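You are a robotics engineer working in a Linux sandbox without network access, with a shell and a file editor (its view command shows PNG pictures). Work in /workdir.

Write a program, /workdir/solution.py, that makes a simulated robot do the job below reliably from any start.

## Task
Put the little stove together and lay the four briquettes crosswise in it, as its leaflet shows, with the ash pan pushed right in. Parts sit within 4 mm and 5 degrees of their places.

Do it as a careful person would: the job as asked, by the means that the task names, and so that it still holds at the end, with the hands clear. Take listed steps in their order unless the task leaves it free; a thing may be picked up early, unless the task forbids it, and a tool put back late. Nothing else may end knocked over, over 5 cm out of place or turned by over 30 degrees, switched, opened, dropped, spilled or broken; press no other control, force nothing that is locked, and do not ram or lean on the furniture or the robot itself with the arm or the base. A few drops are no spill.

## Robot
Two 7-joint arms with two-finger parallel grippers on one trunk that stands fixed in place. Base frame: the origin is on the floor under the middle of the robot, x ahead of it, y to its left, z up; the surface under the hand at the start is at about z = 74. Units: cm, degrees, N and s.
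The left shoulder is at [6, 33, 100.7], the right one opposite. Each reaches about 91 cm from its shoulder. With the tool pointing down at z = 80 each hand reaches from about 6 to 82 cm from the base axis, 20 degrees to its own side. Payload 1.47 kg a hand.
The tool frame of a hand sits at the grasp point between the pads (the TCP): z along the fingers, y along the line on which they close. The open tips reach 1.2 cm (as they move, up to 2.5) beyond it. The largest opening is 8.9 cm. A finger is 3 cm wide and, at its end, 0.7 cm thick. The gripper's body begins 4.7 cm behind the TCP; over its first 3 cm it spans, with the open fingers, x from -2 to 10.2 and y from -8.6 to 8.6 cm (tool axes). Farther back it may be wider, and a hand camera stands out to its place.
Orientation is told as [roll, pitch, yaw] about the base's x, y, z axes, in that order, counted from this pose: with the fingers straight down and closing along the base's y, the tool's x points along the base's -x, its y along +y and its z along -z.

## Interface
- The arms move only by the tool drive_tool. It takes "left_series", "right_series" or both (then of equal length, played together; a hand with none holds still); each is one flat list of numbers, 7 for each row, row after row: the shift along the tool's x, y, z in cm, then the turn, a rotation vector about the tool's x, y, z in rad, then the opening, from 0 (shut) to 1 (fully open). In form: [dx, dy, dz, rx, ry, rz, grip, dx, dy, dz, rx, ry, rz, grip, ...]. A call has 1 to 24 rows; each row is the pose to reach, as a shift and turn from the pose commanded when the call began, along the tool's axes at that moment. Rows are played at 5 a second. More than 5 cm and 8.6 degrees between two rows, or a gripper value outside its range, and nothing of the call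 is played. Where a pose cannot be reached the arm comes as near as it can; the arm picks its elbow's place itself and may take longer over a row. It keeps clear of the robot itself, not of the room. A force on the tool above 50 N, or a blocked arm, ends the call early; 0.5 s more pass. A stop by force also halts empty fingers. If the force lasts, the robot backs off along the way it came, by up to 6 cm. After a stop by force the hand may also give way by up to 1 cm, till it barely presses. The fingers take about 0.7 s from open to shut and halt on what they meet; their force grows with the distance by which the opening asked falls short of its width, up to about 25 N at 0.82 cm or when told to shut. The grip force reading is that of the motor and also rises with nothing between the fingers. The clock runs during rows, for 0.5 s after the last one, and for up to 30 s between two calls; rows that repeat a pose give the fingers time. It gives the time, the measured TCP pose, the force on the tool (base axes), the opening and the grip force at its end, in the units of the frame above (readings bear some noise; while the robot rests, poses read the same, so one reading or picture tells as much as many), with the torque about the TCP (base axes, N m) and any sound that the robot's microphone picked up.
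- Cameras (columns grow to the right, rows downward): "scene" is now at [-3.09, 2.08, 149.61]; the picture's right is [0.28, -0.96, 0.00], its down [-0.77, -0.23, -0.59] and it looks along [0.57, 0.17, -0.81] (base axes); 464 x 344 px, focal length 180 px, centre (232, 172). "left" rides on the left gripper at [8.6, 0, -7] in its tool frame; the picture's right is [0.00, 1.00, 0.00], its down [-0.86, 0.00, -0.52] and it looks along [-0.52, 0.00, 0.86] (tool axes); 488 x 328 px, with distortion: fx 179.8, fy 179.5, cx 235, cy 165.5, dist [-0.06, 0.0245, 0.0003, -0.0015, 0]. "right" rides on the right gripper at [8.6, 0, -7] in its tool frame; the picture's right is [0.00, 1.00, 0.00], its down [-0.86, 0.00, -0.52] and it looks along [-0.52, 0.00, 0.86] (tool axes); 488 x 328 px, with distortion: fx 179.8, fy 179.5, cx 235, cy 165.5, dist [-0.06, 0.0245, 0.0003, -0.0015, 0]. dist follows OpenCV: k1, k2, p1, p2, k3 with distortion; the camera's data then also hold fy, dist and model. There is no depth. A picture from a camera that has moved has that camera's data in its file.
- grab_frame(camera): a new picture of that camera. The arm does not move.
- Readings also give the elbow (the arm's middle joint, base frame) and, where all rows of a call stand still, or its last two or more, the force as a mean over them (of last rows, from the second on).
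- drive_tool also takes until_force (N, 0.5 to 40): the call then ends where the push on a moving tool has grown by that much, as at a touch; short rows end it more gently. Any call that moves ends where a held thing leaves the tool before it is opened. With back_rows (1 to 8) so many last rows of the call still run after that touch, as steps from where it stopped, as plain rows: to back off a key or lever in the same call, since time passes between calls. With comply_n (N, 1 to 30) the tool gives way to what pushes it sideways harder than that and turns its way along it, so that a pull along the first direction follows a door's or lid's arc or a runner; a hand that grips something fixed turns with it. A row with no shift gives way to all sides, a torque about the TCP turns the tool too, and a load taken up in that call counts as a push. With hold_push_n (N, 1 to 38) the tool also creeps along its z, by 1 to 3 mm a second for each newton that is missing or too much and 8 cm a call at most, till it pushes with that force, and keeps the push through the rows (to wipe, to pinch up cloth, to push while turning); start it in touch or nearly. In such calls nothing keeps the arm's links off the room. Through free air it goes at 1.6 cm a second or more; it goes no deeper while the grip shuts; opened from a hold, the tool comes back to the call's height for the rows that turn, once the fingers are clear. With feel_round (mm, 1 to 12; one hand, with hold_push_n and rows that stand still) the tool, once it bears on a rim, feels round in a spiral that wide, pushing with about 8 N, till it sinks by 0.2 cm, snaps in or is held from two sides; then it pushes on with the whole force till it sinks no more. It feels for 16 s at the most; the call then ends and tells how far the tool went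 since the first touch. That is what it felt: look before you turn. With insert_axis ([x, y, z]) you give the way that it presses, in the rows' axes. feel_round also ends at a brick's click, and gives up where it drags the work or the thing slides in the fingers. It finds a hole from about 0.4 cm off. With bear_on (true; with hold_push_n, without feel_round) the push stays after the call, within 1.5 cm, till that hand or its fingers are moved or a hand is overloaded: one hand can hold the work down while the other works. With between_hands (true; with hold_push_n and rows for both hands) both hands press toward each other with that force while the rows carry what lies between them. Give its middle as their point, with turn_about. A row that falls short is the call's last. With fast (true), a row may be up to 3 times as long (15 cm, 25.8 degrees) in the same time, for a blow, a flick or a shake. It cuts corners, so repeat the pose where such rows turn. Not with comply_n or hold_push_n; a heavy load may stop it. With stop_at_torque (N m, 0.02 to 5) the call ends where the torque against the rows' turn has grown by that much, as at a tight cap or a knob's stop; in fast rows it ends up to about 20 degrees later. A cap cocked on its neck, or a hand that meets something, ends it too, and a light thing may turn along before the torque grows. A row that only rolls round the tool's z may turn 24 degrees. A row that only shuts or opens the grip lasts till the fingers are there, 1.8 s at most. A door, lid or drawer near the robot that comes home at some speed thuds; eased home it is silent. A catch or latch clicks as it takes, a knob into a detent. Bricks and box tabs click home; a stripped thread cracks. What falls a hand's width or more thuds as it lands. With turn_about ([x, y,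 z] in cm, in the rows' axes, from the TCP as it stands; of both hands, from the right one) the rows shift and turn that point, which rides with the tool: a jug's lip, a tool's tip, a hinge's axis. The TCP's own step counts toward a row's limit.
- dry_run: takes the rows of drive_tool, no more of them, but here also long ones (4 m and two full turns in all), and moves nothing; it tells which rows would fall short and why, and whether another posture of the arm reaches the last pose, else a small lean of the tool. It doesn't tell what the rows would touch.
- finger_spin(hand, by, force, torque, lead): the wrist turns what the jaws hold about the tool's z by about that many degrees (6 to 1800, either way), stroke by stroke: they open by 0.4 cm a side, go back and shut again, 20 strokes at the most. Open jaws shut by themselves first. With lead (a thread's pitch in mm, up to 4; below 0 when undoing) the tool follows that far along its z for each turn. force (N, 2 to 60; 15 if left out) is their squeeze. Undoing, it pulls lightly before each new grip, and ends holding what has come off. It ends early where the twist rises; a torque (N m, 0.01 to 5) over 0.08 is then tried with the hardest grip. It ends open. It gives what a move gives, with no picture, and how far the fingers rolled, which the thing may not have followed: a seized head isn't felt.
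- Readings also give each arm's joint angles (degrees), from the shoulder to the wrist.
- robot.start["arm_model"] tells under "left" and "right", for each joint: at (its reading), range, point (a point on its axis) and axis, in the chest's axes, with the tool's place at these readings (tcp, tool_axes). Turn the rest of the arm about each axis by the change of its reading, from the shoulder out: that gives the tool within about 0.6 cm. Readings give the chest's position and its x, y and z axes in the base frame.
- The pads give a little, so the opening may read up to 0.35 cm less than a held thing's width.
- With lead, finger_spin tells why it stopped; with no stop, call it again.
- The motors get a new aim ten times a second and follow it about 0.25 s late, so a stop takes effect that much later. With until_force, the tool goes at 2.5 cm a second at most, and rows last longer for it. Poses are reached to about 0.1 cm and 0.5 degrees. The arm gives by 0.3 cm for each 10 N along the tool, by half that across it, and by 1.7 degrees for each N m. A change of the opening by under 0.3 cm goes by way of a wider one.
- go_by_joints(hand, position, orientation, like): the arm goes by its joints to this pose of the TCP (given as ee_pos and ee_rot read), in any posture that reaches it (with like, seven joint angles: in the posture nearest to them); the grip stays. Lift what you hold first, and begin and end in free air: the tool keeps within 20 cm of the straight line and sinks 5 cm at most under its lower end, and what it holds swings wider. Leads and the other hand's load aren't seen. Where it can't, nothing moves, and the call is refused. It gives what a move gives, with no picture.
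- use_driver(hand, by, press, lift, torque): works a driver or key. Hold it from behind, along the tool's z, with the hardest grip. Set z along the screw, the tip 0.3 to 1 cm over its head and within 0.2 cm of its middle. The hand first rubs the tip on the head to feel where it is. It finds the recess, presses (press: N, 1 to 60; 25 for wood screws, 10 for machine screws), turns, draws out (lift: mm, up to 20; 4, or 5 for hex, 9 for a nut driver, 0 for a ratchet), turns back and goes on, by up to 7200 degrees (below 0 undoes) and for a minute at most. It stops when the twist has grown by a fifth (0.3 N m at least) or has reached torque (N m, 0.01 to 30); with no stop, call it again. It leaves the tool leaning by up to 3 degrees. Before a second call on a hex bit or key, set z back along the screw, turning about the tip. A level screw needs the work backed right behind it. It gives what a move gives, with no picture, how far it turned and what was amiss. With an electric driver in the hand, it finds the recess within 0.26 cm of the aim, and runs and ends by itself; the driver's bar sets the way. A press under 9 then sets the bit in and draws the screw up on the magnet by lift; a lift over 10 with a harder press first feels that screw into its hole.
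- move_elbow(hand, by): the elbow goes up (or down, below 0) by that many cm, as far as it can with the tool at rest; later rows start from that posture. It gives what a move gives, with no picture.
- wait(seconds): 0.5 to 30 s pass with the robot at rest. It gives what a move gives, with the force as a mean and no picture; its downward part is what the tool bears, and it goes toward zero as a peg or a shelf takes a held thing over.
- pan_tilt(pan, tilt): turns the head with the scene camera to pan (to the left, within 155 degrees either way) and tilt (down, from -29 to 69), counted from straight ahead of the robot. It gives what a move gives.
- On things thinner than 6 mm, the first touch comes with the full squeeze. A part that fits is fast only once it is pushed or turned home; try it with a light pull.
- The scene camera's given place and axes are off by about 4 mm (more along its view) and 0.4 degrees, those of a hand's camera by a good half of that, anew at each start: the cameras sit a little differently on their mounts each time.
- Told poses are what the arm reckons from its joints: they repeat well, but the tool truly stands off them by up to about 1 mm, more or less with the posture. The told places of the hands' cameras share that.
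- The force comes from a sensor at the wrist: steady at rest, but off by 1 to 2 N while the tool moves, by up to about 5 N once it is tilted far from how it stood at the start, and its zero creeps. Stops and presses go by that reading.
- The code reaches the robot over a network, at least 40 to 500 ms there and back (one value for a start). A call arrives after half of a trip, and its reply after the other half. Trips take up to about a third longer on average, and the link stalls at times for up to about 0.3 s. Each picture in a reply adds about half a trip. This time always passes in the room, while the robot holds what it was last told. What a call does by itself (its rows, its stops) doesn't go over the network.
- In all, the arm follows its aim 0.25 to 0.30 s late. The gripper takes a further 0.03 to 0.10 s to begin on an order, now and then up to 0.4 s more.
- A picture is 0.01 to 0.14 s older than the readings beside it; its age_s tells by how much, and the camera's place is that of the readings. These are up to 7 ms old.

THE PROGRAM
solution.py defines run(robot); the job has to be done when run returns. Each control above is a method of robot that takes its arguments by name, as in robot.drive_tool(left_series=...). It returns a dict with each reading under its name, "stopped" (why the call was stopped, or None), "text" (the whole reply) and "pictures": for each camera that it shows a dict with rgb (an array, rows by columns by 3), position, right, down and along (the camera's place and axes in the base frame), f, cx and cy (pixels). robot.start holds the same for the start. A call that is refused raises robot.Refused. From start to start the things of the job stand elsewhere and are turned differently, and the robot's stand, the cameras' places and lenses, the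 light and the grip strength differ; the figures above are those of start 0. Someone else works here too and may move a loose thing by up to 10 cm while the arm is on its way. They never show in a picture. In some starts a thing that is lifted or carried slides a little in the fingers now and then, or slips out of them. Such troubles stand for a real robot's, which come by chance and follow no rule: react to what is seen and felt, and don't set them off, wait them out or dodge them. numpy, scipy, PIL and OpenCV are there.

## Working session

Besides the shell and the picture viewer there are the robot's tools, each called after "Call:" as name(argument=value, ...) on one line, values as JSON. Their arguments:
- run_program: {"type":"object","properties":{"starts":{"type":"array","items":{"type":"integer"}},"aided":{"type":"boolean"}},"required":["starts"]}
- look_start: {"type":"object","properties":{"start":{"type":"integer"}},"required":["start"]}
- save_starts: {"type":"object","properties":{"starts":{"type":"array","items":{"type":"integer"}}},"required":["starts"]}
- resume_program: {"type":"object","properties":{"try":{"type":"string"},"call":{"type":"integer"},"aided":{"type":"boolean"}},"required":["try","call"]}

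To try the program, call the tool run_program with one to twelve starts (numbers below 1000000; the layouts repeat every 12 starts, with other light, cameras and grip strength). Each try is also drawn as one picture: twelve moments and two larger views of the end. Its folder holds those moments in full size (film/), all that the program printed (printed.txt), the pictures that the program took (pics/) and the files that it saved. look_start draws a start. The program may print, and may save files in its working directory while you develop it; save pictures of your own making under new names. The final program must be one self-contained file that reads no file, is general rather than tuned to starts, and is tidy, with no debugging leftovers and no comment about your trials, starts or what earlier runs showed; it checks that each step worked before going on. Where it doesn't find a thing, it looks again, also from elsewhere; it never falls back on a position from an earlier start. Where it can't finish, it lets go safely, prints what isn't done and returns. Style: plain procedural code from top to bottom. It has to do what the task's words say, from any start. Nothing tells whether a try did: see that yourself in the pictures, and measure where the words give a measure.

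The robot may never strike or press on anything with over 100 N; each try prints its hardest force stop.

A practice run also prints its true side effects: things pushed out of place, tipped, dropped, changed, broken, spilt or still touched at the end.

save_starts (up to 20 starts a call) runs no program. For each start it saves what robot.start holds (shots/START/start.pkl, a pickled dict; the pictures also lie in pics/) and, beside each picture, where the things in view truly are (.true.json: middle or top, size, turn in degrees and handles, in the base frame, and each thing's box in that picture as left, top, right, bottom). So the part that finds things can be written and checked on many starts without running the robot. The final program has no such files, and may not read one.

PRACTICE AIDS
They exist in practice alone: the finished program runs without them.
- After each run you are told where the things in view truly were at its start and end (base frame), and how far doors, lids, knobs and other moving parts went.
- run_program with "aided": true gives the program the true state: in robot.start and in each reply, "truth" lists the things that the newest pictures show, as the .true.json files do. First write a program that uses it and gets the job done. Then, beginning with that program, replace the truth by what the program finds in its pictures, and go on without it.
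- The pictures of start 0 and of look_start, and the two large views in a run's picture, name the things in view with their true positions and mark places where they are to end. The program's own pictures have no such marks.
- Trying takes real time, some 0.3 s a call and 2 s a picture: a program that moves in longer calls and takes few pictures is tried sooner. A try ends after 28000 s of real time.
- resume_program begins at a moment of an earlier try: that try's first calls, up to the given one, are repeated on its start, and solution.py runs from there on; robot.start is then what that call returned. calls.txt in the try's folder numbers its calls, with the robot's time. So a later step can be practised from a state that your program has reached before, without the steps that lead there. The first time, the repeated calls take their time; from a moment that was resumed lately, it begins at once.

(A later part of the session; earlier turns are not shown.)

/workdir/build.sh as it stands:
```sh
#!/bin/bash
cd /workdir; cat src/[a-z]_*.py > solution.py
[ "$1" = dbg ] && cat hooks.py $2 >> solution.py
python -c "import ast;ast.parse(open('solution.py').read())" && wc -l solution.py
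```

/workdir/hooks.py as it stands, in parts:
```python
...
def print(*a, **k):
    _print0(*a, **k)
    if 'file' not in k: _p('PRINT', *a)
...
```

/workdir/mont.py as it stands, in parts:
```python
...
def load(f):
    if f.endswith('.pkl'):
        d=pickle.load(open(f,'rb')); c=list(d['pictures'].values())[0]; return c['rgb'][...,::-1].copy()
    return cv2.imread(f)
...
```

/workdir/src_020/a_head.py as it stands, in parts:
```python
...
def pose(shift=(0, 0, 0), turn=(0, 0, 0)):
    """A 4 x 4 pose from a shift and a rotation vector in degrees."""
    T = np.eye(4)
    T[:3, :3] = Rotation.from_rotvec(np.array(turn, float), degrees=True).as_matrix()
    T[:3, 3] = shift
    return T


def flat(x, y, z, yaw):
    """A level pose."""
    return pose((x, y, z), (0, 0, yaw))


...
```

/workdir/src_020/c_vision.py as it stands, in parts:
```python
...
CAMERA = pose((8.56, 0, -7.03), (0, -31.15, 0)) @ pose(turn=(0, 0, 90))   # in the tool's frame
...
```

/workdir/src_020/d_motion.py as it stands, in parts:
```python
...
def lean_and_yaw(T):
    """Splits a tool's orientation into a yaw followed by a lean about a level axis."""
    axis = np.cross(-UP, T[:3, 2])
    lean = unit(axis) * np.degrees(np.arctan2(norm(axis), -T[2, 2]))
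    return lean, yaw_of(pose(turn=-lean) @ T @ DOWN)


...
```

Call:
run_program(starts=[47,53,43,44], aided=true)

```text
start 47: the program ran to its end; ended at 920 s after 430 calls; force stops 0; side effects: none; picture: runs/021_start47/film.png
truly, at the start (base frame, cm): stove frame middle [67.4, 18.4, 81.5], turned -170.0 degrees; ash pan middle [47.1, 22.8, 75.8], turned 164.0 degrees; grate middle [52.9, 40.4, 74.8], turned -4.0 degrees; test briquette middle [72.5, -1.9, 75.7], turned 8.0 degrees; test briquette middle [71.2, -10.0, 75.7], turned 171.0 degrees; test briquette middle [72.3, -16.1, 75.7], turned 1.0 degrees; test briquette middle [69.7, -23.2, 75.7], turned 169.0 degrees; narrow clay tile middle [66.2, 38.3, 79.0], turned -89.0 degrees; narrow clay tile middle [69.6, 38.4, 79.0], turned -89.0 degrees; wide clay tile middle [73.0, 38.5, 79.0], turned -89.0 degrees; wide clay tile middle [76.4, 38.6, 79.0], turned -89.0 degrees; pot rest middle [41.0, 1.6, 75.0], turned 148.0 degrees; pot rest middle [56.1, -15.9, 75.0], turned 2.0 degrees; press pipe middle [58.5, -30.5, 77.7], turned -90.0 degrees; ejector disc middle [50.5, -31.5, 74.8], turned -90.0 degrees; wrapped briquette middle [42.0, 73.7, 75.9], turned 4.0 degrees
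truly, at the end (base frame, cm): stove frame middle [56.7, 6.2, 81.5], turned 167.0 degrees; ash pan middle [57.1, 8.1, 76.3], turned 167.0 degrees; grate middle [56.5, 4.5, 79.2], turned -13.0 degrees; test briquette middle [57.1, 7.0, 80.7], turned -13.0 degrees; test briquette middle [53.8, 5.2, 84.2], turned -103.0 degrees; test briquette middle [59.0, 4.0, 84.2], turned 77.0 degrees; test briquette middle [55.7, 2.0, 80.7], turned -13.0 degrees; narrow clay tile middle [49.0, 6.3, 83.2], turned -103.0 degrees; narrow clay tile middle [63.8, 2.7, 83.2], turned -103.0 degrees; wide clay tile middle [54.9, -2.1, 83.2], turned -13.0 degrees; wide clay tile middle [57.9, 11.1, 83.2], turned -13.0 degrees; pot rest middle [61.9, 3.2, 88.6], turned -13.0 degrees; pot rest middle [50.8, 5.8, 88.6], turned 167.0 degrees; guide plate middle [51.3, -59.0, 75.7], turned -90.0 degrees; plate rest middle [51.3, -59.0, 74.6], turned -90.0 degrees; wrapped briquette middle [42.0, 73.7, 75.9], turned 4.0 degrees
The stove is together.

start 53: the program ran to its end; ended at 797 s after 419 calls; force stops 0; side effects: none; picture: runs/021_start53/film.png
truly, at the start (base frame, cm): stove frame middle [67.5, -1.2, 81.5], turned -93.0 degrees; ash pan middle [45.8, 14.1, 75.8], turned -99.0 degrees; grate middle [43.6, 34.2, 74.8], turned -155.0 degrees; test briquette middle [73.6, -14.7, 75.7], turned 3.0 degrees; test briquette middle [70.2, -20.2, 75.7], turned -178.0 degrees; test briquette middle [72.0, -25.9, 75.7], turned 0.0 degrees; test briquette middle [59.7, -29.6, 75.7], turned -169.0 degrees; narrow clay tile middle [66.9, 29.5, 79.0], turned -90.0 degrees; narrow clay tile middle [70.3, 29.5, 79.0], turned -90.0 degrees; wide clay tile middle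 [73.7, 29.5, 79.0], turned -90.0 degrees; wide clay tile middle [77.1, 29.5, 79.0], turned -90.0 degrees; pot rest middle [43.4, -2.8, 75.0], turned -66.0 degrees; pot rest middle [48.8, -25.8, 75.0], turned -8.0 degrees; wrapped briquette middle [42.0, 63.7, 75.9], turned 4.0 degrees; wrapped briquette middle [42.0, 71.1, 75.9], turned 2.0 degrees; firelighter box middle [58.0, 63.5, 75.5], turned -2.0 degrees
truly, at the end (base frame, cm): stove frame middle [48.8, 13.8, 81.5], turned -69.0 degrees; ash pan middle [47.0, 13.0, 76.3], turned -69.0 degrees; grate middle [50.6, 14.4, 79.2], turned 111.0 degrees; test briquette middle [49.4, 17.0, 84.2], turned 21.0 degrees; test briquette middle [51.3, 11.9, 84.2], turned -158.0 degrees; test briquette middle [48.0, 13.7, 80.7], turned -70.0 degrees; test briquette middle [53.0, 15.4, 80.7], turned -69.0 degrees; narrow clay tile middle [53.2, 7.4, 83.2], turned 21.0 degrees; narrow clay tile middle [47.7, 21.6, 83.2], turned 21.0 degrees; wide clay tile middle [56.8, 16.9, 83.2], turned -68.0 degrees; wide clay tile middle [44.1, 12.0, 83.2], turned -69.0 degrees; pot rest middle [48.4, 19.7, 88.6], turned 111.0 degrees; pot rest middle [52.5, 9.1, 88.6], turned -69.0 degrees; wrapped briquette middle [42.0, 63.7, 75.9], turned 4.0 degrees; wrapped briquette middle [42.0, 71.1, 75.9], turned 2.0 degrees; ejector disc middle [50.0, -49.5, 74.8], turned -90.0 degrees
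The stove is together.

start 43: the program ran to its end; ended at 586 s after 334 calls; force stops 0; side effects: none; picture: runs/021_start43/film.png
truly, at the start (base frame, cm): stove frame middle [49.3, -1.3, 81.5], turned -178.0 degrees; ash pan middle [54.7, 17.0, 75.8], turned -90.0 degrees; grate middle [52.1, 35.9, 74.8], turned 144.0 degrees; test briquette middle [73.6, -9.2, 75.7], turned 84.0 degrees; test briquette middle [72.0, -20.1, 75.7], turned -180.0 degrees; test briquette middle [72.0, -25.9, 75.7], turned 0.0 degrees; test briquette middle [72.0, -31.7, 75.7], turned -180.0 degrees; narrow clay tile middle [66.9, 29.5, 79.0], turned -90.0 degrees; narrow clay tile middle [70.3, 29.5, 79.0], turned -90.0 degrees; wide clay tile middle [73.7, 29.5, 79.0], turned -90.0 degrees; wide clay tile middle [77.1, 29.5, 79.0], turned -90.0 degrees; pot rest middle [46.1, -30.7, 75.0], turned 114.0 degrees; pot rest middle [59.6, -23.0, 75.0], turned -180.0 degrees; ejector disc middle [50.5, -41.5, 74.8], turned -90.0 degrees; press pipe middle [58.5, -40.5, 77.7], turned -90.0 degrees; ejector disc middle [50.0, -49.5, 74.8], turned -90.0 degrees
truly, at the end (base frame, cm): stove frame middle [49.3, -1.3, 81.5], turned -178.0 degrees; ash pan middle [49.2, 0.6, 76.3], turned -178.0 degrees; grate middle [49.5, -3.1, 79.2], turned -178.0 degrees; test briquette middle [49.4, -5.8, 80.7], turned -178.0 degrees; test briquette middle [49.4, -0.4, 80.7], turned -177.0 degrees; test briquette middle [46.7, -3.2, 84.2], turned 92.0 degrees; test briquette middle [52.2, -3.2, 84.2], turned -88.0 degrees; narrow clay tile middle [41.9, -3.4, 83.2], turned -88.0 degrees; narrow clay tile middle [57.1, -2.8, 83.2], turned -88.0 degrees; wide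 clay tile middle [49.7, -9.9, 83.2], turned 2.0 degrees; wide clay tile middle [49.3, 3.6, 83.2], turned 2.0 degrees; pot rest middle [55.2, -2.8, 88.6], turned 2.0 degrees; pot rest middle [43.7, -3.2, 88.6], turned -178.0 degrees; wrapped briquette middle [42.0, 63.7, 75.9], turned 4.0 degrees; ejector disc middle [50.0, -49.5, 74.8], turned -90.0 degrees; wrapped briquette middle [42.0, 71.1, 75.9], turned 2.0 degrees
The stove is together.

start 44: the program ran to its end; ended at 856 s after 381 calls; force stops 0; side effects: none; picture: runs/021_start44/film.png
truly, at the start (base frame, cm): stove frame middle [50.8, -11.9, 81.5], turned -15.0 degrees; ash pan middle [54.7, 7.0, 75.8], turned -90.0 degrees; grate middle [53.8, 28.0, 74.8], turned 145.0 degrees; test briquette middle [72.0, -24.3, 75.7], turned 0.0 degrees; test briquette middle [72.0, -30.1, 75.7], turned -180.0 degrees; test briquette middle [72.0, -35.9, 75.7], turned 0.0 degrees; test briquette middle [72.0, -41.7, 75.7], turned -180.0 degrees; narrow clay tile middle [66.9, 19.5, 79.0], turned -90.0 degrees; narrow clay tile middle [70.3, 19.5, 79.0], turned -90.0 degrees; wide clay tile middle [73.7, 19.5, 79.0], turned -90.0 degrees; wide clay tile middle [77.1, 19.5, 79.0], turned -90.0 degrees; pot rest middle [71.4, -9.2, 75.0], turned -176.0 degrees; pot rest middle [59.6, -33.0, 75.0], turned -180.0 degrees; wrapped briquette middle [42.0, 53.7, 75.9], turned 4.0 degrees; wrapped briquette middle [42.0, 61.1, 75.9], turned 2.0 degrees; address label middle [59.5, 65.5, 81.5], turned -90.0 degrees
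truly, at the end (base frame, cm): stove frame middle [48.5, -8.5, 81.5], turned -16.0 degrees; ash pan middle [48.0, -10.4, 76.3], turned -16.0 degrees; grate middle [49.0, -6.9, 79.2], turned 164.0 degrees; test briquette middle [49.8, -4.3, 80.7], turned -15.0 degrees; test briquette middle [46.4, -6.1, 84.2], turned -106.0 degrees; test briquette middle [51.6, -7.5, 84.2], turned 74.0 degrees; test briquette middle [48.3, -9.4, 80.7], turned 164.0 degrees; narrow clay tile middle [56.3, -9.0, 83.2], turned -106.0 degrees; narrow clay tile middle [41.7, -4.7, 83.2], turned -106.0 degrees; wide clay tile middle [50.8, -0.4, 83.2], turned -16.0 degrees; wide clay tile middle [47.2, -13.5, 83.2], turned -16.0 degrees; pot rest middle [43.5, -5.3, 88.6], turned 164.0 degrees; pot rest middle [54.5, -8.4, 88.6], turned -16.0 degrees; wrapped briquette middle [42.0, 53.7, 75.9], turned 4.0 degrees; wrapped briquette middle [42.0, 61.1, 75.9], turned 2.0 degrees; ejector disc middle [50.0, -59.5, 74.8], turned -90.0 degrees
The stove is together.
```

```bash
cd /workdir && ./build.sh >/dev/null; ls runs/020_start47/pics | head -6; cat runs/020_start47/pics/$(ls runs/020_start47/pics | grep json | sed -n 10p) | head -c 900; echo; grep -vn 'drive_tool$\|grab_frame$\|go_by_joints$' runs/020_start53/calls.txt | head -30; cat ov.py | head -50; cat mont.py
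```

```text
000_left.json
000_left.png
000_right.json
000_right.png
000_scene.json
000_scene.png
{"position": [65.41, 9.9, 100.44], "right": [-0.8568, -0.1372, -0.497], "down": [-0.4286, 0.7253, 0.5387], "along": [0.2866, 0.6746, -0.6803], "f": 179.8, "cx": 235.0, "cy": 165.5, "fy": 179.5, "dist": [-0.06, 0.0245, 0.0003, -0.0015, 0], "model": "radial", "age_s": 0.039}
# usage: ov.py run out cols scale fitid...   draws fits;  vN draws a bare view
from dev import *
import sys
def load_run(r):
    raw,fits,snaps,wood=pickle.load(open(f'/workdir/runs/{r}/data.pkl','rb'))
    reset();state['wood']=wood;state['held']={}
    return raw,fits,snaps
def V(raw,i):
    v=view_of(*raw[i][:3]);v['id']=i;return v
def sheet(ims,cols,out):
    H,W=ims[0].shape[:2];M=np.zeros((H*((len(ims)+cols-1)//cols),W*cols,3),np.uint8)
    for i,im in enumerate(ims): M[i//cols*H:i//cols*H+H,i%cols*W:i%cols*W+W]=im
    cv2.imwrite(out,M)
if __name__=='__main__':
    raw,fits,snaps=load_run(sys.argv[1]);ims=[];s=float(sys.argv[3])
    for a in sys.argv[4:]:
        if a[0]=='v': im=draw(V(raw,int(a[1:])),[],s=s);t=a
        else:
            ff=[fits[int(b)] for b in a.split('+')];f=ff[0];state['mount']=f['mount'];v=V(raw,f['ids'][-1])
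            im=cv2.resize((255*(v['image'].clip(0,255)/255)**.7).astype(np.uint8)[...,::-1],None,fx=s,fy=s,interpolation=cv2.INTER_CUBIC)
            for g,c in zip(ff,((0,255,0),(0,255,255),(255,0,255),(0,0,255))):
                P,D,S=visible_edges(g['kind'],g['R'],v,g['others'])
                if len(P):
                    for p in pixels(v,placed(inv(camera(v))@g['R'],P)): cv2.circle(im,tuple(np.round((p+.5)*s-.5).astype(int).tolist()),1 if s>2 else 0,c,-1)
            im=cv2.rotate(im,cv2.ROTATE_180);t=a+' '+' '.join('%.2f'%g['share'] for g in ff)
        im=np.ascontiguousarray(im);cv2.putText(im,t,(5,18),0,0.6,(0,255,255),2);ims.append(im)
    sheet(ims,int(sys.argv[2]),'/workdir/pics/m.png')
import cv2,sys,pickle,numpy as np
def load(f):
    if f.endswith('.pkl'):
        d=pickle.load(open(f,'rb')); c=list(d['pictures'].values())[0]; return c['rgb'][...,::-1].copy()
    return cv2.imread(f)
out=sys.argv[1]; cols=int(sys.argv[2]); sc=float(sys.argv[3]); fs=sys.argv[4:]
ims=[]
for f in fs:
    im=load(f)
    if im.shape[1]==488: im=cv2.rotate(im,cv2.ROTATE_180)
    im=(255*(im/255.)**0.75).astype(np.uint8)
    im=cv2.resize(im,None,fx=sc,fy=sc,interpolation=cv2.INTER_CUBIC)
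    cv2.putText(im,f.split('/')[-1],(5,18),0,0.6,(0,255,255),2); ims.append(im)
H=max(i.shape[0] for i in ims);W=max(i.shape[1] for i in ims)
M=np.zeros((H*((len(ims)+cols-1)//cols),W*cols,3),np.uint8)
for i,im in enumerate(ims): M[i//cols*H:i//cols*H+im.shape[0],i%cols*W:i%cols*W+im.shape[1]]=im
cv2.imwrite(out,M)
```

```bash
cd /workdir && cat > track.py <<'EOF'
# tool track of a clean run from its saved pictures
from dev import *
import json,glob,sys,os
def pics(run):
    out=[]
    for f in sorted(glob.glob(f'/workdir/runs/{run}/pics/*.json')):
        n,h=os.path.basename(f)[:-5].split('_')
        if h=='scene': continue
        d=json.load(open(f));T=pose(d['position']);T[:3,:3]=Rotation.from_matrix(np.array([d['right'],d['down'],d['along']]).T).as_matrix()
        out.append((int(n),h,T@inv(CAMERA),f[:-5]+'.png',d))
    return out
if __name__=='__main__':
    F=flat(*map(float,sys.argv[2:4]),74,float(sys.argv[4]))@pose((0,1.75,0))
    for n,h,T,f,d in pics(sys.argv[1]):
        if int(sys.argv[5])<=n<=int(sys.argv[6]):
            D=inv(F)@T;l,y=lean_and_yaw(D)
            print(n,h[0],np.round(T[:3,3],1),'F',np.round(D[:3,3],2),np.round(l[:2]),round(y,1))
EOF
ls runs/020_start47/pics | tail -3; python track.py 020_start47 57.4 5.9 -63 60 120
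```

```text
483_left.png
485_left.json
485_left.png
65 l [ 40.2  30.4 100.3] F [-29.63  -5.96  26.32] [ -3. -20.] 170.7
68 l [ 62.2  34.  100.5] F [-22.83  15.31  26.45] [18. -9.] -116.0
70 l [ 57.5   5.6 100.5] F [ 0.35 -1.82 26.52] [20.  3.] -80.2
75 r [ 41.1 -24.6 100.5] F [ 19.77 -30.16  26.46] [12. 16.] -35.7
78 r [ 62.3 -28.4 100.4] F [ 32.81 -13.    26.45] [18. -7.] -112.2
80 r [5.720e+01 1.000e-01 1.005e+02] F [ 5.07 -4.59 26.46] [ 10. -17.] -148.9
85 l [67.7 21.7 94.1] F [-9.42 14.56 20.14] [8. 1.] -78.8
96 l [ 40.2  30.4 100.3] F [-29.63  -6.    26.34] [ -3. -20.] 170.7
98 l [ 62.3  33.9 100.4] F [-22.71  15.32  26.45] [18. -9.] -115.8
100 l [ 57.4   5.6 100.5] F [ 0.29 -1.94 26.45] [20.  3.] -80.2
105 r [ 41.1 -24.6 100.5] F [ 19.81 -30.13  26.46] [12. 16.] -35.9
107 r [ 62.3 -28.4 100.5] F [ 32.78 -12.96  26.51] [19. -8.] -112.4
109 r [ 57.1   0.  100.5] F [ 5.09 -4.71 26.47] [ 10. -17.] -148.7
114 l [48.7 29.6 93.9] F [-25.01   1.27  19.9 ] [-0.  0.] 137.5
117 l [48.8 29.5 81.4] F [-24.92   1.28   7.36] [-0.  0.] 137.6
120 l [48.9 29.6 76.8] F [-24.96   1.38   2.84] [0. 0.] 137.1
```

```bash
cd /workdir && sed -i 's/^if __name__/np.set_printoptions(precision=2,suppress=True,linewidth=200)\nif __name__/' track.py && python track.py 020_start47 57.4 5.9 -63 215 490 | cut -d' ' -f1,2,3- | sed -e 's/\[[^]]*\] F/F/' -e 's/  */ /g'
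```

```text
215 r F [ 5.2 -4.64 26.42] [ 10. -17.] -148.9
218 r F [ -0.11 -15.48 19.88] [0. 0.] -0.4
226 l F [-33.01 9.85 19.94] [0. 0.] -120.8
229 l F [-32.84 9.77 7.71] [0. 0.] -120.8
232 l F [-32.83 9.84 3.19] [-0. -0.] -121.3
236 l F [-0.07 0.05 20.65] [-0. 0.] -180.0
238 l F [-0.01 -0.05 17.34] [-0. 0.] -180.0
242 l F [-0.05 -0.04 8.74] [ 0. -0.] 179.5
249 l F [-0.04 -0.03 12.07] [ 0. -0.] 179.7
255 r F [20.59 3.3 20.47] [ 8. -6.] -126.5
257 r F [20.22 3.22 8.33] [ 8. -6.] -125.4
260 r F [20.24 3.19 3.9 ] [ 8. -6.] -125.9
264 r F [ 0.03 2.6 21.19] [ 0. 10.] -0.2
266 r F [ 0.16 2.71 10.01] [ 0. 10.] -0.3
273 r F [ 0.07 2.69 13.4 ] [ 0. 10.] -0.1
276 r F [30.78 -3.34 20.4 ] [-1. -9.] -128.3
278 r F [30.72 -3.41 8.26] [-1. -9.] -127.8
281 r F [31.2 -3.82 3.85] [ -1. -10.] -127.7
286 r F [-0.02 -2.93 21.19] [8. 5.] 0.2
288 r F [-0.05 -2.92 9.93] [8. 5.] 0.2
294 r F [-0.02 -3.52 13.29] [8. 5.] 0.2
297 r F [26.34 1.5 20.16] [ 9. -4.] -115.3
300 r F [26.24 1.48 8.4 ] [ 9. -4.] -115.7
303 r F [26.3 1.45 3.95] [ 9. -5.] -116.2
307 r F [ 2.68 0.09 21.3 ] [10. 0.] -90.4
309 r F [ 2.62 -0.04 13.62] [10. 0.] -89.9
315 r F [ 2.63 0.03 16.93] [10. 0.] -89.9
318 r F [15.78 9.27 20.76] [23. 4.] -110.9
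321 r F [15.73 9.29 8.43] [23. 5.] -110.3
324 r F [14.9 9.63 4.02] [23. 4.] -110.8
328 r F [-2.28 1.88 21.31] [20. 11.] -92.2
330 r F [-2.19 1.78 13.77] [20. 11.] -92.3
336 r F [-1.27 1.77 16.94] [20. 11.] -92.2
341 l F [-25.03 20.8 19.92] [-0. -0.] 154.8
344 l F [-24.97 20.77 13.41] [-0. -0.] 154.8
347 l F [-24.92 20.77 8.98] [ 0. -0.] 154.8
351 l F [ 7.69 0.06 25.76] [ 0. -0.] -89.9
353 l F [ 7.62 -0.06 22.3 ] [-0. 0.] -89.9
355 l F [ 7.59 -0.06 20.47] [-0. 0.] -89.9
361 l F [ 7.55 -0.06 17.7 ] [-0. 0.] -89.9
364 l F [-23.42 23.87 19.75] [-0. -0.] 154.0
366 l F [-23.43 23.75 13.52] [-0. -0.] 154.6
370 l F [-23.51 23.78 9.01] [-0. -0.] 154.6
374 l F [-7.63 -0.16 25.65] [0. 0.] -89.9
376 l F [-7.67 -0.09 22.37] [0. 0.] -89.9
378 l F [-7.67 -0.05 20.44] [0. 0.] -90.0
384 l F [-7.72 -0.09 17.74] [0. 0.] -90.0
387 l F [-21.93 26.94 19.8 ] [ 0. -0.] 153.9
389 l F [-21.97 26.88 13.96] [-0. -0.] 154.4
392 l F [-21.99 26.83 9.39] [-0. -0.] 154.4
397 l F [-0. 6.77 26.15] [-0. -0.] 180.0
399 l F [-0.06 6.72 22.68] [-0. -0.] -180.0
401 l F [ 0.02 6.78 20.93] [-0. -0.] -180.0
407 l F [-0.06 6.75 18.12] [ 0. -0.] 180.0
410 l F [-20.57 29.78 20.21] [ 5. -2.] 153.8
412 l F [-20.54 29.72 14.05] [ 1. -1.] 154.2
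415 l F [-20.58 29.86 9.48] [ 1. -1.] 154.2
420 l F [-0.06 -6.99 26.09] [ 0. -0.] 179.7
422 l F [-0.05 -6.93 22.61] [ 0. -0.] -179.7
424 l F [-0.01 -6.9 20.95] [ 0. -0.] -179.8
430 l F [-0.1 -6.94 18.23] [ 0. -0.] -179.8
433 l F [ 18.42 -13.66 20.01] [ 5. -2.] -115.3
435 l F [ 18.4 -13.64 6.65] [ 5. -2.] -115.3
438 l F [ 18.39 -13.71 2.2 ] [ 4. -2.] -115.3
442 l F [ 4.72 -0.05 20.06] [-0. -5.] -180.0
444 l F [ 4.74 -0.12 17.75] [ 0. -5.] 179.6
449 l F [ 4.73 -0.13 17.79] [ 0. -5.] -180.0
455 l F [ 4.71 -0.11 20.26] [ 0. -5.] 179.8
457 l F [ -2.98 -18. 19.99] [-2. 4.] -148.6
459 l F [ -3.01 -18.04 6.65] [-2. 4.] -148.6
462 l F [ -3.03 -18. 2.18] [-3. 4.] -148.6
466 l F [-5.1 -0.01 20.06] [0. 5.] -179.9
468 l F [-5.04 -0.04 17.72] [0. 5.] -179.9
474 l F [-5.02 -0.05 20.29] [0. 5.] 179.9
476 l F [-0.7 2.92 21.29] [-10. -2.] 101.4
478 l F [ 2.05 -0.98 21.42] [4. 9.] 156.4
481 l F [-3.57 -2.71 21.03] [ 9. -12.] -143.4
483 l F [-0.3 2.23 21.5 ] [-10. -1.] -83.5
485 l F [ 2.75 -1.68 21.34] [5. 9.] -28.3
```

```bash
cd /workdir && p=runs/020_start47/pics && python mont.py pics/m.png 3 1.0 $p/309_right.png $p/315_right.png $p/328_right.png $p/330_right.png $p/336_right.png $p/476_left.png
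```

```text
(no output)
```

View /workdir/pics/m.png

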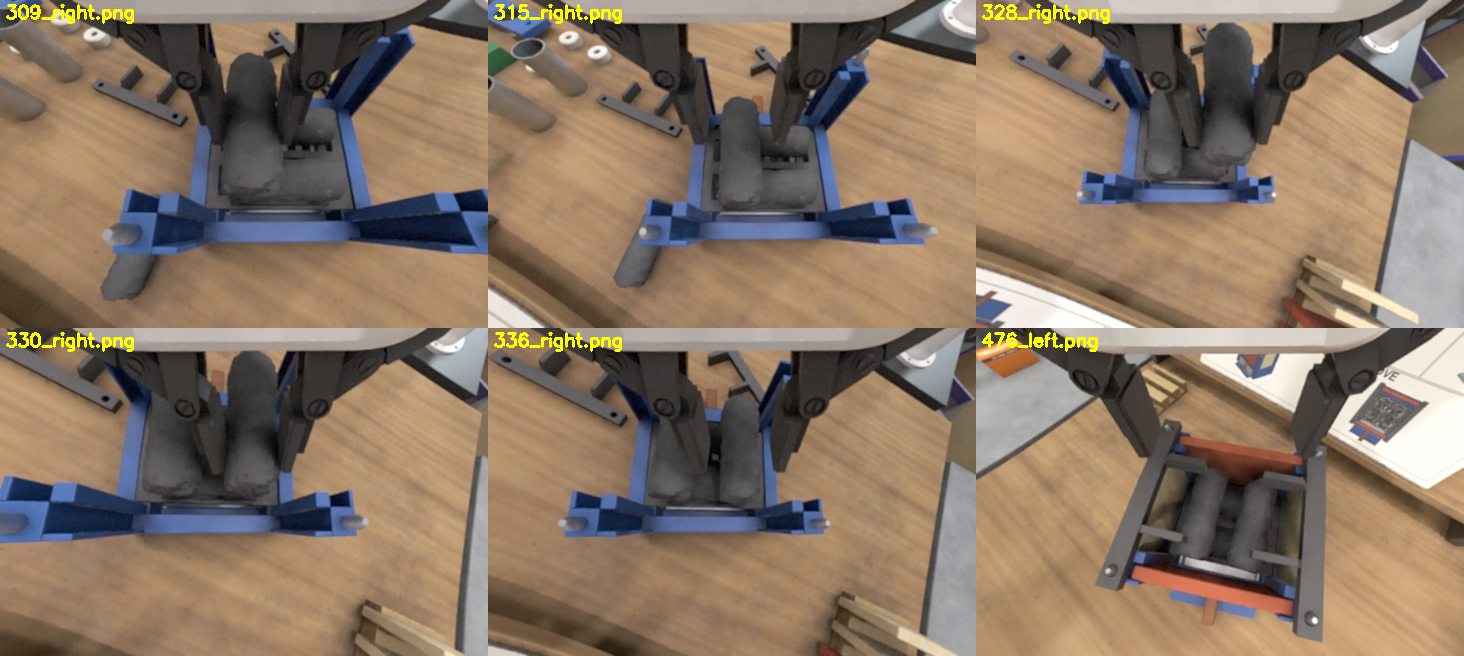

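```bash
cd /workdir && python track.py 020_start53 45.5 15.3 -66 45 270 | sed -e 's/ F \[[^]]*\]//' -e 's/  */ /g' | paste - - | column -t -s$'\t'; awk 'NR>44 && NR<215 && $4!="grab_frame"{printf "%s:%.1f ", $1, $2-p} {p=$2}' runs/020_start53/calls.txt
```

```text
45:2.2 46:1.8 47:1.2 48:1.4 49:1.0 50:2.4 52:3.2 54:2.2 56:3.8 57:2.2 58:4.2 60:3.4 62:2.4 64:17.5 65:2.1 66:3.4 68:5.8 70:2.8 71:1.5 73:1.7 74:2.4 75:2.0 77:6.4 79:1.9 81:1.0 82:5.2 83:0.8 85:4.4 86:1.2 87:1.2 88:1.1 90:2.5 91:3.0 93:4.4 94:1.5 95:4.4 96:2.2 97:1.2 98:1.3 99:1.2 100:2.1 102:3.2 104:2.8 106:3.8 107:1.6 108:4.2 110:3.3 112:2.1 114:14.5 115:2.2 116:3.3 118:4.4 119:1.6 120:2.8 121:1.8 122:1.1 123:1.4 124:1.0 125:1.4 127:3.2 129:2.9 131:3.8 132:1.3 133:4.4 135:3.2 137:2.1 139:13.9 141:7.1 142:2.8 143:1.8 144:1.5 145:4.5 146:1.0 147:2.5 149:6.3 151:4.0 152:1.0 154:1.8 155:1.6 156:3.0 158:2.0 160:4.0 161:3.4 162:0.8 164:1.7 165:1.5 166:1.2 167:1.2 168:1.4 170:17.0 171:4.0 172:1.6 173:3.0 175:6.2 177:2.5 178:1.4 180:1.6 181:1.6 182:4.0 184:5.2 186:1.0 187:1.5 188:1.4 189:1.2 190:1.2 192:10.9 193:4.2 195:5.5 197:2.5 198:1.4 200:1.6 201:1.6 202:4.0 204:5.3 206:1.0 207:1.7 208:1.2 209:1.2 210:1.4 212:3.1 213:3.5 bash: column: command not found
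```

View /workdir/runs/020_start53/film.png

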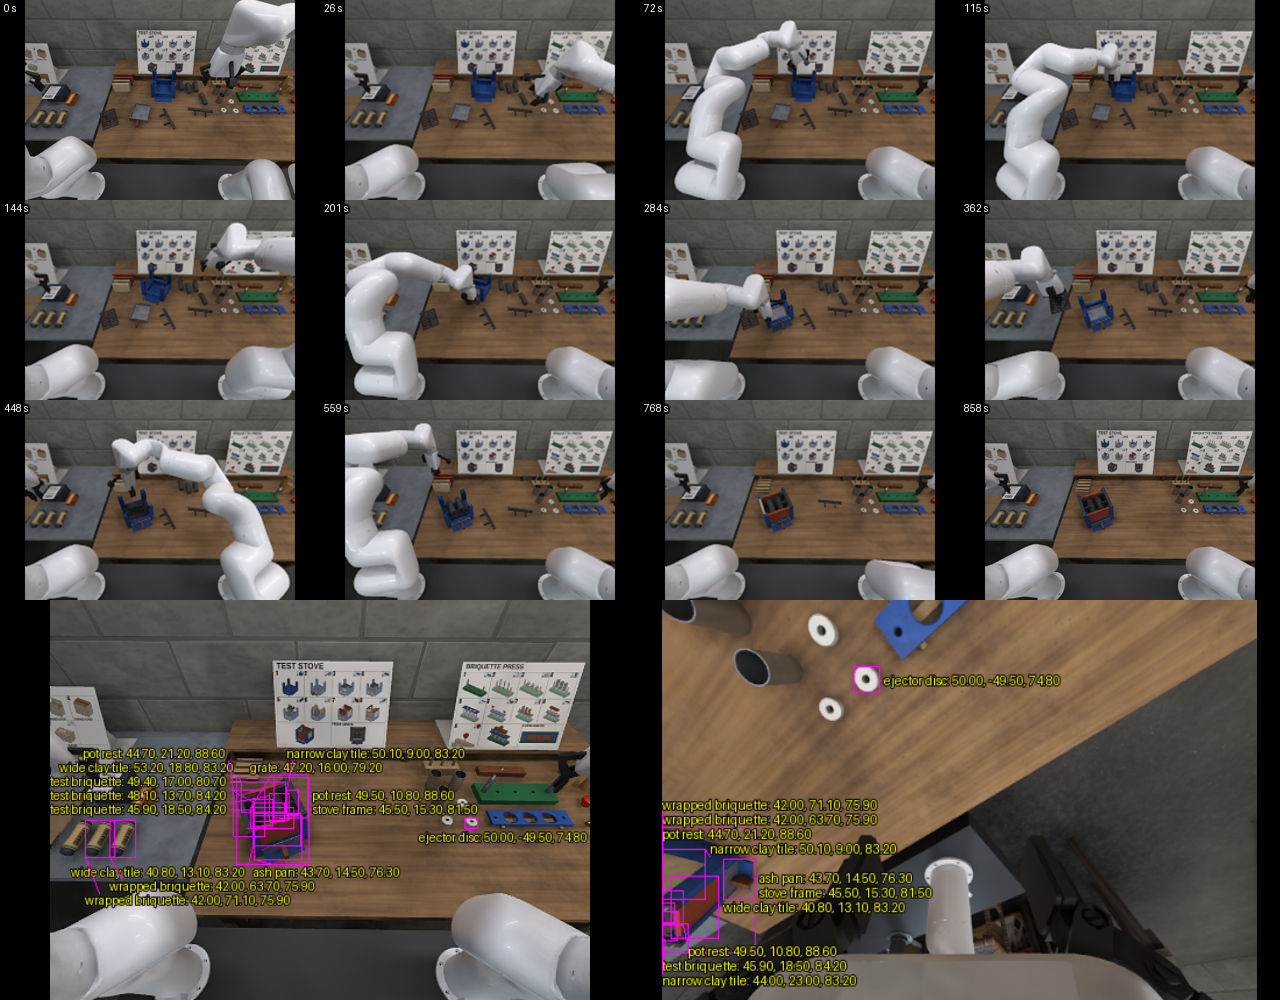

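```bash
cd /workdir && python track.py 020_start53 45.5 15.3 -66 38 200 | sed -e 's/ F \[[^]]*\]//' -e 's/  */ /g' | paste - - ; sed -n 36,52p runs/020_start53/calls.txt | tr '\n' ';'; ls runs/020_start53/pics | wc -l; grep -h -A9 '>> pull_frame' runs/021_start53/log.txt | cut -c1-200 | head -24
```

```text
42 l [71.9 0.8 95.3] [ 1. -16.] 101.3	44 l [69.5 -3.3 95.4] [14. -5.] 159.1
47 l [65.5 1. 94.9] [ 9. -12.] -142.2	49 l [71.4 0.1 95.3] [ 1. -15.] -83.6
52 l [69.2 -4.2 95.3] [15. -6.] -25.6	55 l [64. 6.3 93.9] [ 0. -0.] -116.9
66 l [ 40.2 30.3 100.5] [ -2. -20.] 173.7	69 l [ 62.4 33.8 100.4] [18. -8.] -113.1
71 l [ 57.4 5.6 100.5] [19. 4.] -77.1	76 r [ 41.1 -24.6 100.5] [11. 17.] -32.5
79 r [ 62.3 -28.5 100.4] [19. -7.] -109.4	81 r [ 57.2 0. 100.4] [ 11. -17.] -145.9
86 l [38.9 15.3 93.9] [-0. 0.] -123.0	89 l [39. 15.2 81.3] [-0. 0.] -123.0
92 l [38.9 15.2 76.7] [ 0. -0.] -122.9	97 l [45.3 13.4 94.4] [ 0. -0.] -136.4
99 l [45.2 13.4 80.3] [0. 0.] -136.4	101 l [45.3 13.5 77.8] [ 0. -0.] -136.9
106 l [55.6 9.1 77.5] [ 0. -0.] -136.8	111 l [58.4 7.9 82.1] [ 0. -0.] -136.7
115 l [64.7 12.2 93.9] [ 0. -0.] 133.2	125 l [ 40.4 30.4 100.4] [ -2. -20.] 173.4
127 l [ 62.4 33.9 100.4] [18. -8.] -113.0	130 l [ 57.4 5.7 100.5] [20. 4.] -77.4
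134 r [ 41.2 -24.7 100.5] [11. 17.] -32.8	137 r [ 62.3 -28.5 100.4] [19. -7.] -109.5
139 r [ 57.1 0. 100.4] [ 11. -17.] -145.9	144 l [48.1 16.7 93.9] [0. 0.] 171.2
154 l [ 40.3 30.5 100.5] [ -2. -20.] 173.7	156 l [ 62.4 33.8 100.3] [18. -8.] -112.9
158 l [ 57.4 5.7 100.4] [19. 5.] -77.3	163 r [ 41.1 -24.6 100.5] [11. 17.] -32.8
165 r [ 62.3 -28.4 100.4] [19. -7.] -109.4	167 r [ 57.1 0. 100.4] [ 11. -17.] -145.8
170 r [32.9 9.7 94. ] [-0. 0.] 0.4	179 l [43.6 34.7 93.9] [0. 0.] -89.0
181 l [43.6 34.3 81.7] [-0. -0.] -88.9	184 l [43.5 34.3 77.1] [ 0. -0.] -89.4
189 l [47.1 16.1 94.7] [0. 0.] -179.8	191 l [47.1 15.9 92. ] [0. 0.] -179.7
195 l [47.1 15.9 83.3] [-0. -0.] -179.7	
36 77.3 s grab_frame;37 79.8 s drive_tool;38 79.9 s grab_frame;39 82.5 s drive_tool;40 82.5 s grab_frame;41 108.7 s drive_tool;42 108.7 s grab_frame;43 113.2 s drive_tool;44 114.8 s drive_tool;45 117.0 s drive_tool;46 118.8 s drive_tool;47 120.0 s drive_tool;48 121.4 s drive_tool;49 122.4 s drive_tool;50 124.8 s drive_tool;51 124.8 s grab_frame;52 128.0 s drive_tool;280
  81.2 >> pull_frame (-7.3-6.5j) (1.9411428382689055+7.244443697168013j)
 106.0 #40 drive l 14  [63.93  6.21 93.93] [ -0.1  -0.2 177.4] F [ 0.2 -0.2  0. ] T [0.03 0.04 0.  ] op 5.0 J [-4 72 21]  
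 106.0 #41 look left view 16
 106.0    fit2 measure_frame frame share 0.87 moved [-0.01 -0.02  0.03] [ 0.05 -0.09  0.02] ERR [-0.03  0.1  -0.11] 0.4 tilt 0.2/0 0.4s
 110.5 #42 drive l 9 {'until_force': 6} [63.98  6.26 85.32] [ -0.2  -0.2 177.6] F [ 0.  -0.2  0.2] T [0.03 0.01 0.02] op 5.0 J [-3 80 21]  
 112.1 #43 drive l 3  [63.93  6.27 85.31] [ -0.2   0.2 177.5] F [-0.8  0.6  0.2] T [0.22 0.11 0.  ] op 2.59 J [-3 80 21]  
 114.3 #44 drive l 8  [65.68 12.45 85.35] [  0.5   0.1 157.2] F [-0.5 -7.9 -0.9] T [-0.05  0.05  0.18] op 2.59 J [ 0 83 -4]  
 114.3 >> release left 
 116.1 #45 drive l 3  [65.68 12.43 85.35] [  0.5   0.1 157.2] F [-0.1 -0.2 -0.2] T [0.02 0.   0.  ] op 4.69 J [ 0 83 -4]  
 117.3 #46 drive l 3  [65.68 12.43 85.35] [  0.5   0.1 157.2] F [-0.2 -0.3 -0.1] T [ 0.04 -0.01  0.01] op 4.97 J [ 0 83 -4]  
--
 215.7 >> pull_frame (-7.3-6.5j) (-23.182219830937637+6.211657082460505j)
 218.1 #93 drive l 4  [58.27  7.39 93.93] [ -0.3  -0.6 157.2] F [-0.1  0.1 -0.4] T [-0.01 -0.01  0.01] op 2.2 J [30 90 12]  
 221.1 #94 drive l 12  [64.73 11.85 93.87] [ 0.   0.  67.5] F [ 0.2 -0.3  0.4] T [0.04 0.04 0.03] op 5.0 J [ 43  77 -78]  
 221.1 #95 look left view 32
 221.1    fit21 measure_frame frame share 0.87 moved [-0.07  0.02 -0.02] [0.06 0.01 0.09] ERR [-0.03  0.   -0.14] -0.4 tilt 0.1/0 0.3s
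 225.5 #96 drive l 9 {'until_force': 6} [64.67 11.96 85.37] [ 0.   0.  67.7] F [0.3 0.  0.1] T [-0.02  0.04  0.02] op 5.0 J [ 40  84 -76]  
 227.2 #97 drive l 3  [64.68 11.95 85.37] [-0.1  0.  67.7] F [-0.2  0.3  1.5] T [0.05 0.12 0.02] op 2.59 J [ 40  84 -76]  
 230.4 #98 drive l 13  [53.39 14.97 85.44] [-0.6  0.4 98.1] F [ 9.4 -4.4 -3.5] T [-0.06  0.22 -0.05] op 2.59 J [ 43 118 -48]  
 233.4 #99 drive l 12  [42.03 18.2  85.49] [  0.1  -0.4 111.7] F [ 8.5 -3.6 -7.9] T [-0.1  -0.18 -0.15] op 2.59 J [ 46 143 -51]  
 233.4 >> release left 
```

```bash
cd /workdir && cat > solution.py <<'EOF'
def run(robot):
    s = robot.start
    print(s["stopped"], s["left_ee_pos"], s["left_wrist_force"], s["left_opening"], s["right_ee_pos"], s["right_wrist_force"])
EOF
```

```text
(no output)
```

Call:
resume_program(try="020_start53", call=95)

```text
start 53: the program ran to its end; ended at 226 s after 0 calls; force stops 0; side effects: stove frame is still touched; picture: runs/022_start53/film.png
truly, at the start (base frame, cm): stove frame middle [67.5, -1.2, 81.5], turned -93.0 degrees; ash pan middle [45.8, 14.1, 75.8], turned -99.0 degrees; grate middle [43.6, 34.2, 74.8], turned -155.0 degrees; test briquette middle [73.6, -14.7, 75.7], turned 3.0 degrees; test briquette middle [70.2, -20.2, 75.7], turned -178.0 degrees; test briquette middle [72.0, -25.9, 75.7], turned 0.0 degrees; test briquette middle [59.7, -29.6, 75.7], turned -169.0 degrees; narrow clay tile middle [66.9, 29.5, 79.0], turned -90.0 degrees; narrow clay tile middle [70.3, 29.5, 79.0], turned -90.0 degrees; wide clay tile middle [73.7, 29.5, 79.0], turned -90.0 degrees; wide clay tile middle [77.1, 29.5, 79.0], turned -90.0 degrees; pot rest middle [43.4, -2.8, 75.0], turned -66.0 degrees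; pot rest middle [48.8, -25.8, 75.0], turned -8.0 degrees; wrapped briquette middle [42.0, 63.7, 75.9], turned 4.0 degrees; wrapped briquette middle [42.0, 71.1, 75.9], turned 2.0 degrees; firelighter box middle [58.0, 63.5, 75.5], turned -2.0 degrees
truly, at the end (base frame, cm): stove frame middle [54.5, 11.7, 81.5], turned -74.0 degrees; ash pan middle [52.6, 11.2, 76.3], turned -74.0 degrees; grate middle [43.6, 34.2, 74.8], turned -155.0 degrees; test briquette middle [73.6, -14.7, 75.7], turned 3.0 degrees; test briquette middle [70.2, -20.2, 75.7], turned -178.0 degrees; test briquette middle [72.0, -25.9, 75.7], turned 0.0 degrees; test briquette middle [59.7, -29.6, 75.7], turned -169.0 degrees; narrow clay tile middle [66.9, 29.5, 79.0], turned -90.0 degrees; narrow clay tile middle [70.3, 29.5, 79.0], turned -90.0 degrees; wide clay tile middle [73.7, 29.5, 79.0], turned -90.0 degrees; wide clay tile middle [77.1, 29.5, 79.0], turned -90.0 degrees; pot rest middle [43.4, -2.8, 75.0], turned -66.0 degrees; pot rest middle [48.8, -25.8, 75.0], turned -8.0 degrees; slotted block middle [72.0, 29.5, 75.3], turned -90.0 degrees; ejector disc middle [50.0, -49.5, 74.8], turned -90.0 degrees; guide plate middle [51.3, -69.0, 75.7], turned -90.0 degrees
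None [48.16, 16.71, 85.47] [6.9, -3.1, 0.0] 2.59 [36.0, -55.03, 106.02] [0.1, 0.1, -0.1]
```

```bash
cd /workdir && awk 'NR>213 {if ($4=="grab_frame") printf "| "; else printf "%s:%.1f%s ", $1, $2-p, ($4=="go_by_joints"?"J":"")} {p=$2}' runs/020_start53/calls.txt; echo;  python track.py 020_start53 45.5 15.3 -66 400 480 | sed -e 's/  */ /g'
```

```text
| 215:6.3 | 217:2.4 218:1.4 | 220:1.6 221:1.8 222:3.3 | 224:3.9 | 226:1.1 227:1.8 228:1.4 229:1.2 230:1.3 | 232:2.2 233:2.4 | 235:5.4 | 237:2.5 238:1.9 | 240:1.6 241:1.6 242:3.4 | 244:3.8 | 246:1.0 247:1.8 248:1.4 249:1.2 250:1.1 | 252:2.2 253:4.0 254:1.3J 255:3.8 | 257:3.2 | 259:2.5 260:1.4 | 262:1.7 263:1.6 264:3.6 | 266:2.2 | 268:1.0 | 270:1.9 | 272:3.3 273:3.3 274:1.2 275:1.1 276:1.4 | 278:1.4 279:3.6 | 281:3.3 | 283:2.6 284:1.3 | 286:1.7 287:1.6 288:3.6 | 290:2.1 | 292:2.1 | 294:3.4 295:3.4 296:1.2 297:1.2 298:1.4 | 300:2.8 301:3.6 | 303:3.0 | 305:2.5 306:1.6 | 308:1.7 309:1.8 310:2.3 | 312:2.2 | 314:2.0 | 316:3.4 317:3.4 318:1.2 319:1.2 320:1.1 | 322:1.9 323:1.9 | 325:3.2 | 327:2.5 328:1.4 | 330:2.4 331:2.6 332:3.2 | 334:2.2 | 336:2.2 | 338:3.5 339:3.4 340:1.2 341:1.2 342:1.4 | 344:1.4 345:1.4 | 347:6.1 | 349:2.6 350:1.6 | 352:1.7 353:1.8 354:1.5 | 356:1.8 | 358:1.9 359:1.7 360:1.2 361:1.2 362:1.1 | 364:4.0 365:0.8J 366:3.0 | 368:6.1 | 370:2.6 371:2.2 372:0.7J 373:4.0 | 375:3.2 | 377:2.8 | 379:3.8 380:1.3J 381:4.2 | 383:3.2 | 385:2.2 | 387:4.6 388:2.1J 389:6.0 | 391:2.6 | 393:3.6 | 395:2.8 | 397:2.7 | 399:6.9 400:1.4J 401:3.4 | 403:6.9 | 405:2.7 406:1.6 | 408:1.7 409:1.7 410:4.2 | 412:1.8 | 414:1.3 | 416:1.9 417:1.8 418:1.1 419:1.2 420:1.2 | 422:4.8 423:1.1J 424:6.0 | 426:2.7 | 428:3.6 | 430:3.0 | 432:2.6 | 434:3.5 435:1.4J 
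401 l [49.1 11.6 91.6] F [ 4.82 0. 17.57] [ 0. -5.] -179.7
407 l [49.1 11.6 94.1] F [ 4.86 -0. 20.13] [ 0. -5.] -179.7
412 r [ 48. -25.6 94. ] F [ 38.35 -16.08 19.95] [ 4. -3.] -122.8
414 r [ 48. -25.6 80.5] F [ 38.39 -16.07 6.48] [ 4. -3.] -122.4
419 l [ 40.3 30.5 100.5] F [-15.97 -0.36 26.46] [ -2. -20.] 173.5
421 l [ 62.3 33.9 100.6] F [-10.2 21.17 26.57] [19. -8.] -113.0
423 l [ 57.5 5.7 100.5] F [13.61 5.28 26.54] [20. 4.] -77.4
427 r [ 41.1 -24.6 100.4] F [ 34.67 -21.98 26.43] [11. 17.] -32.4
429 r [ 62.3 -28.5 100.4] F [46.83 -4.19 26.45] [19. -6.] -109.6
431 r [ 57.1 -0. 100.4] F [18.73 2.64 26.39] [ 11. -17.] -146.1
436 l [49.3 18.3 95.2] F [-1.19 2.9 21.18] [-9. -3.] 108.8
438 l [47.3 13.8 95.3] F [ 2.1 -0.7 21.27] [3. 9.] 163.5
440 l [43. 17.7 94.8] F [-3.25 -3.05 20.78] [ 11. -11.] -136.5
442 l [49. 17.5 95.2] F [-0.61 2.33 21.22] [-10. -3.] -76.3
444 l [47.2 13. 95.1] F [ 2.77 -1.12 21.08] [3. 9.] -21.5
448 r [ 55.1 -19.6 94. ] F [35.84 -7.16 20.02] [ 5. -3.] -120.4
450 r [ 55.3 -19.4 80.5] F [35.7 -6.96 6.54] [ 4. -3.] -120.5
454 r [ 55.2 -19.5 76. ] F [35.75 -7.07 2.03] [ 4. -3.] -120.6
458 r [45.1 20.5 94.1] F [-4.91 -0.05 20.09] [0. 5.] 0.1
460 r [45.1 20.4 91.7] F [-4.84 -0.02 17.71] [0. 5.] 0.1
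462 r [45.1 20.4 91.7] F [-4.83 -0.05 17.71] [0. 5.] 0.6
468 r [45. 20.4 94.3] F [-4.84 -0.1 20.26] [0. 5.] 0.7
472 l [49.3 18.2 95.2] F [-1.11 2.86 21.25] [-9. -3.] 108.6
474 l [47.3 13.7 95.4] F [ 2.17 -0.74 21.37] [3. 9.] 163.4
476 l [43. 17.7 94.9] F [-3.19 -3.08 20.92] [ 10. -11.] -136.6
478 l [48.9 17.4 95.3] F [-0.58 2.19 21.28] [-10. -2.] -76.5
```

Call:
resume_program(try="020_start53", call=260)

```text
start 53: the program ran to its end; ended at 568 s after 0 calls; force stops 1, the hardest at 50 N; side effects: stove tile is still touched; picture: runs/023_start53/film.png
truly, at the start (base frame, cm): stove frame middle [67.5, -1.2, 81.5], turned -93.0 degrees; ash pan middle [45.8, 14.1, 75.8], turned -99.0 degrees; grate middle [43.6, 34.2, 74.8], turned -155.0 degrees; test briquette middle [73.6, -14.7, 75.7], turned 3.0 degrees; test briquette middle [70.2, -20.2, 75.7], turned -178.0 degrees; test briquette middle [72.0, -25.9, 75.7], turned 0.0 degrees; test briquette middle [59.7, -29.6, 75.7], turned -169.0 degrees; narrow clay tile middle [66.9, 29.5, 79.0], turned -90.0 degrees; narrow clay tile middle [70.3, 29.5, 79.0], turned -90.0 degrees; wide clay tile middle [73.7, 29.5, 79.0], turned -90.0 degrees; wide clay tile middle [77.1, 29.5, 79.0], turned -90.0 degrees; pot rest middle [43.4, -2.8, 75.0], turned -66.0 degrees; pot rest middle [48.8, -25.8, 75.0], turned -8.0 degrees; wrapped briquette middle [42.0, 63.7, 75.9], turned 4.0 degrees; wrapped briquette middle [42.0, 71.1, 75.9], turned 2.0 degrees; firelighter box middle [58.0, 63.5, 75.5], turned -2.0 degrees
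truly, at the end (base frame, cm): stove frame middle [45.5, 15.3, 81.5], turned -66.0 degrees; ash pan middle [43.7, 14.5, 76.3], turned -66.0 degrees; grate middle [47.2, 15.9, 79.2], turned 114.0 degrees; test briquette middle [45.9, 18.7, 84.2], turned 24.0 degrees; test briquette middle [48.2, 13.6, 84.2], turned -156.0 degrees; test briquette middle [44.5, 14.8, 80.7], turned -66.0 degrees; test briquette middle [49.6, 17.0, 80.7], turned -66.0 degrees; narrow clay tile middle [67.0, 29.5, 79.1], turned -90.0 degrees; narrow clay tile middle [70.3, 29.5, 79.0], turned -90.0 degrees; wide clay tile middle [73.7, 29.5, 79.0], turned -90.0 degrees; wide clay tile middle [77.1, 29.5, 79.0], turned -90.0 degrees; pot rest middle [43.4, -2.8, 75.0], turned -66.0 degrees; pot rest middle [48.8, -25.8, 75.0], turned -8.0 degrees; slotted block middle [72.0, 29.5, 75.3], turned -90.0 degrees; ejector disc middle [50.0, -49.5, 74.8], turned -90.0 degrees; firelighter box middle [58.0, 63.5, 75.5], turned -2.0 degrees
None [67.01, 29.55, 83.11] [-0.5, 0.3, -0.2] 1.19 [35.95, -54.95, 105.95] [0.3, 0.2, -0.3]
```

Call:
resume_program(try="020_start53", call=120)

```text
start 53: the program ran to its end; ended at 284 s after 0 calls; force stops 0; side effects: stove frame is still touched; picture: runs/024_start53/film.png
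truly, at the start (base frame, cm): stove frame middle [67.5, -1.2, 81.5], turned -93.0 degrees; ash pan middle [45.8, 14.1, 75.8], turned -99.0 degrees; grate middle [43.6, 34.2, 74.8], turned -155.0 degrees; test briquette middle [73.6, -14.7, 75.7], turned 3.0 degrees; test briquette middle [70.2, -20.2, 75.7], turned -178.0 degrees; test briquette middle [72.0, -25.9, 75.7], turned 0.0 degrees; test briquette middle [59.7, -29.6, 75.7], turned -169.0 degrees; narrow clay tile middle [66.9, 29.5, 79.0], turned -90.0 degrees; narrow clay tile middle [70.3, 29.5, 79.0], turned -90.0 degrees; wide clay tile middle [73.7, 29.5, 79.0], turned -90.0 degrees; wide clay tile middle [77.1, 29.5, 79.0], turned -90.0 degrees; pot rest middle [43.4, -2.8, 75.0], turned -66.0 degrees; pot rest middle [48.8, -25.8, 75.0], turned -8.0 degrees; wrapped briquette middle [42.0, 63.7, 75.9], turned 4.0 degrees; wrapped briquette middle [42.0, 71.1, 75.9], turned 2.0 degrees; firelighter box middle [58.0, 63.5, 75.5], turned -2.0 degrees
truly, at the end (base frame, cm): stove frame middle [45.5, 15.3, 81.5], turned -66.0 degrees; ash pan middle [43.6, 14.5, 76.3], turned -65.0 degrees; grate middle [43.6, 34.2, 74.8], turned -155.0 degrees; test briquette middle [73.6, -14.7, 75.7], turned 3.0 degrees; test briquette middle [70.2, -20.2, 75.7], turned -178.0 degrees; test briquette middle [72.0, -25.9, 75.7], turned 0.0 degrees; test briquette middle [59.7, -29.6, 75.7], turned -169.0 degrees; narrow clay tile middle [66.9, 29.5, 79.0], turned -90.0 degrees; narrow clay tile middle [70.3, 29.5, 79.0], turned -90.0 degrees; wide clay tile middle [73.7, 29.5, 79.0], turned -90.0 degrees; wide clay tile middle [77.1, 29.5, 79.0], turned -90.0 degrees; pot rest middle [43.4, -2.8, 75.0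], turned -66.0 degrees; pot rest middle [48.8, -25.8, 75.0], turned -8.0 degrees; ejector disc middle [50.0, -49.5, 74.8], turned -90.0 degrees; guide plate middle [51.3, -69.0, 75.7], turned -90.0 degrees; ejector disc middle [50.5, -41.5, 74.8], turned -90.0 degrees
None [38.43, 19.29, 85.46] [8.3, -2.8, 0.0] 2.59 [36.01, -55.03, 106.01] [0.0, 0.0, -0.2]
```

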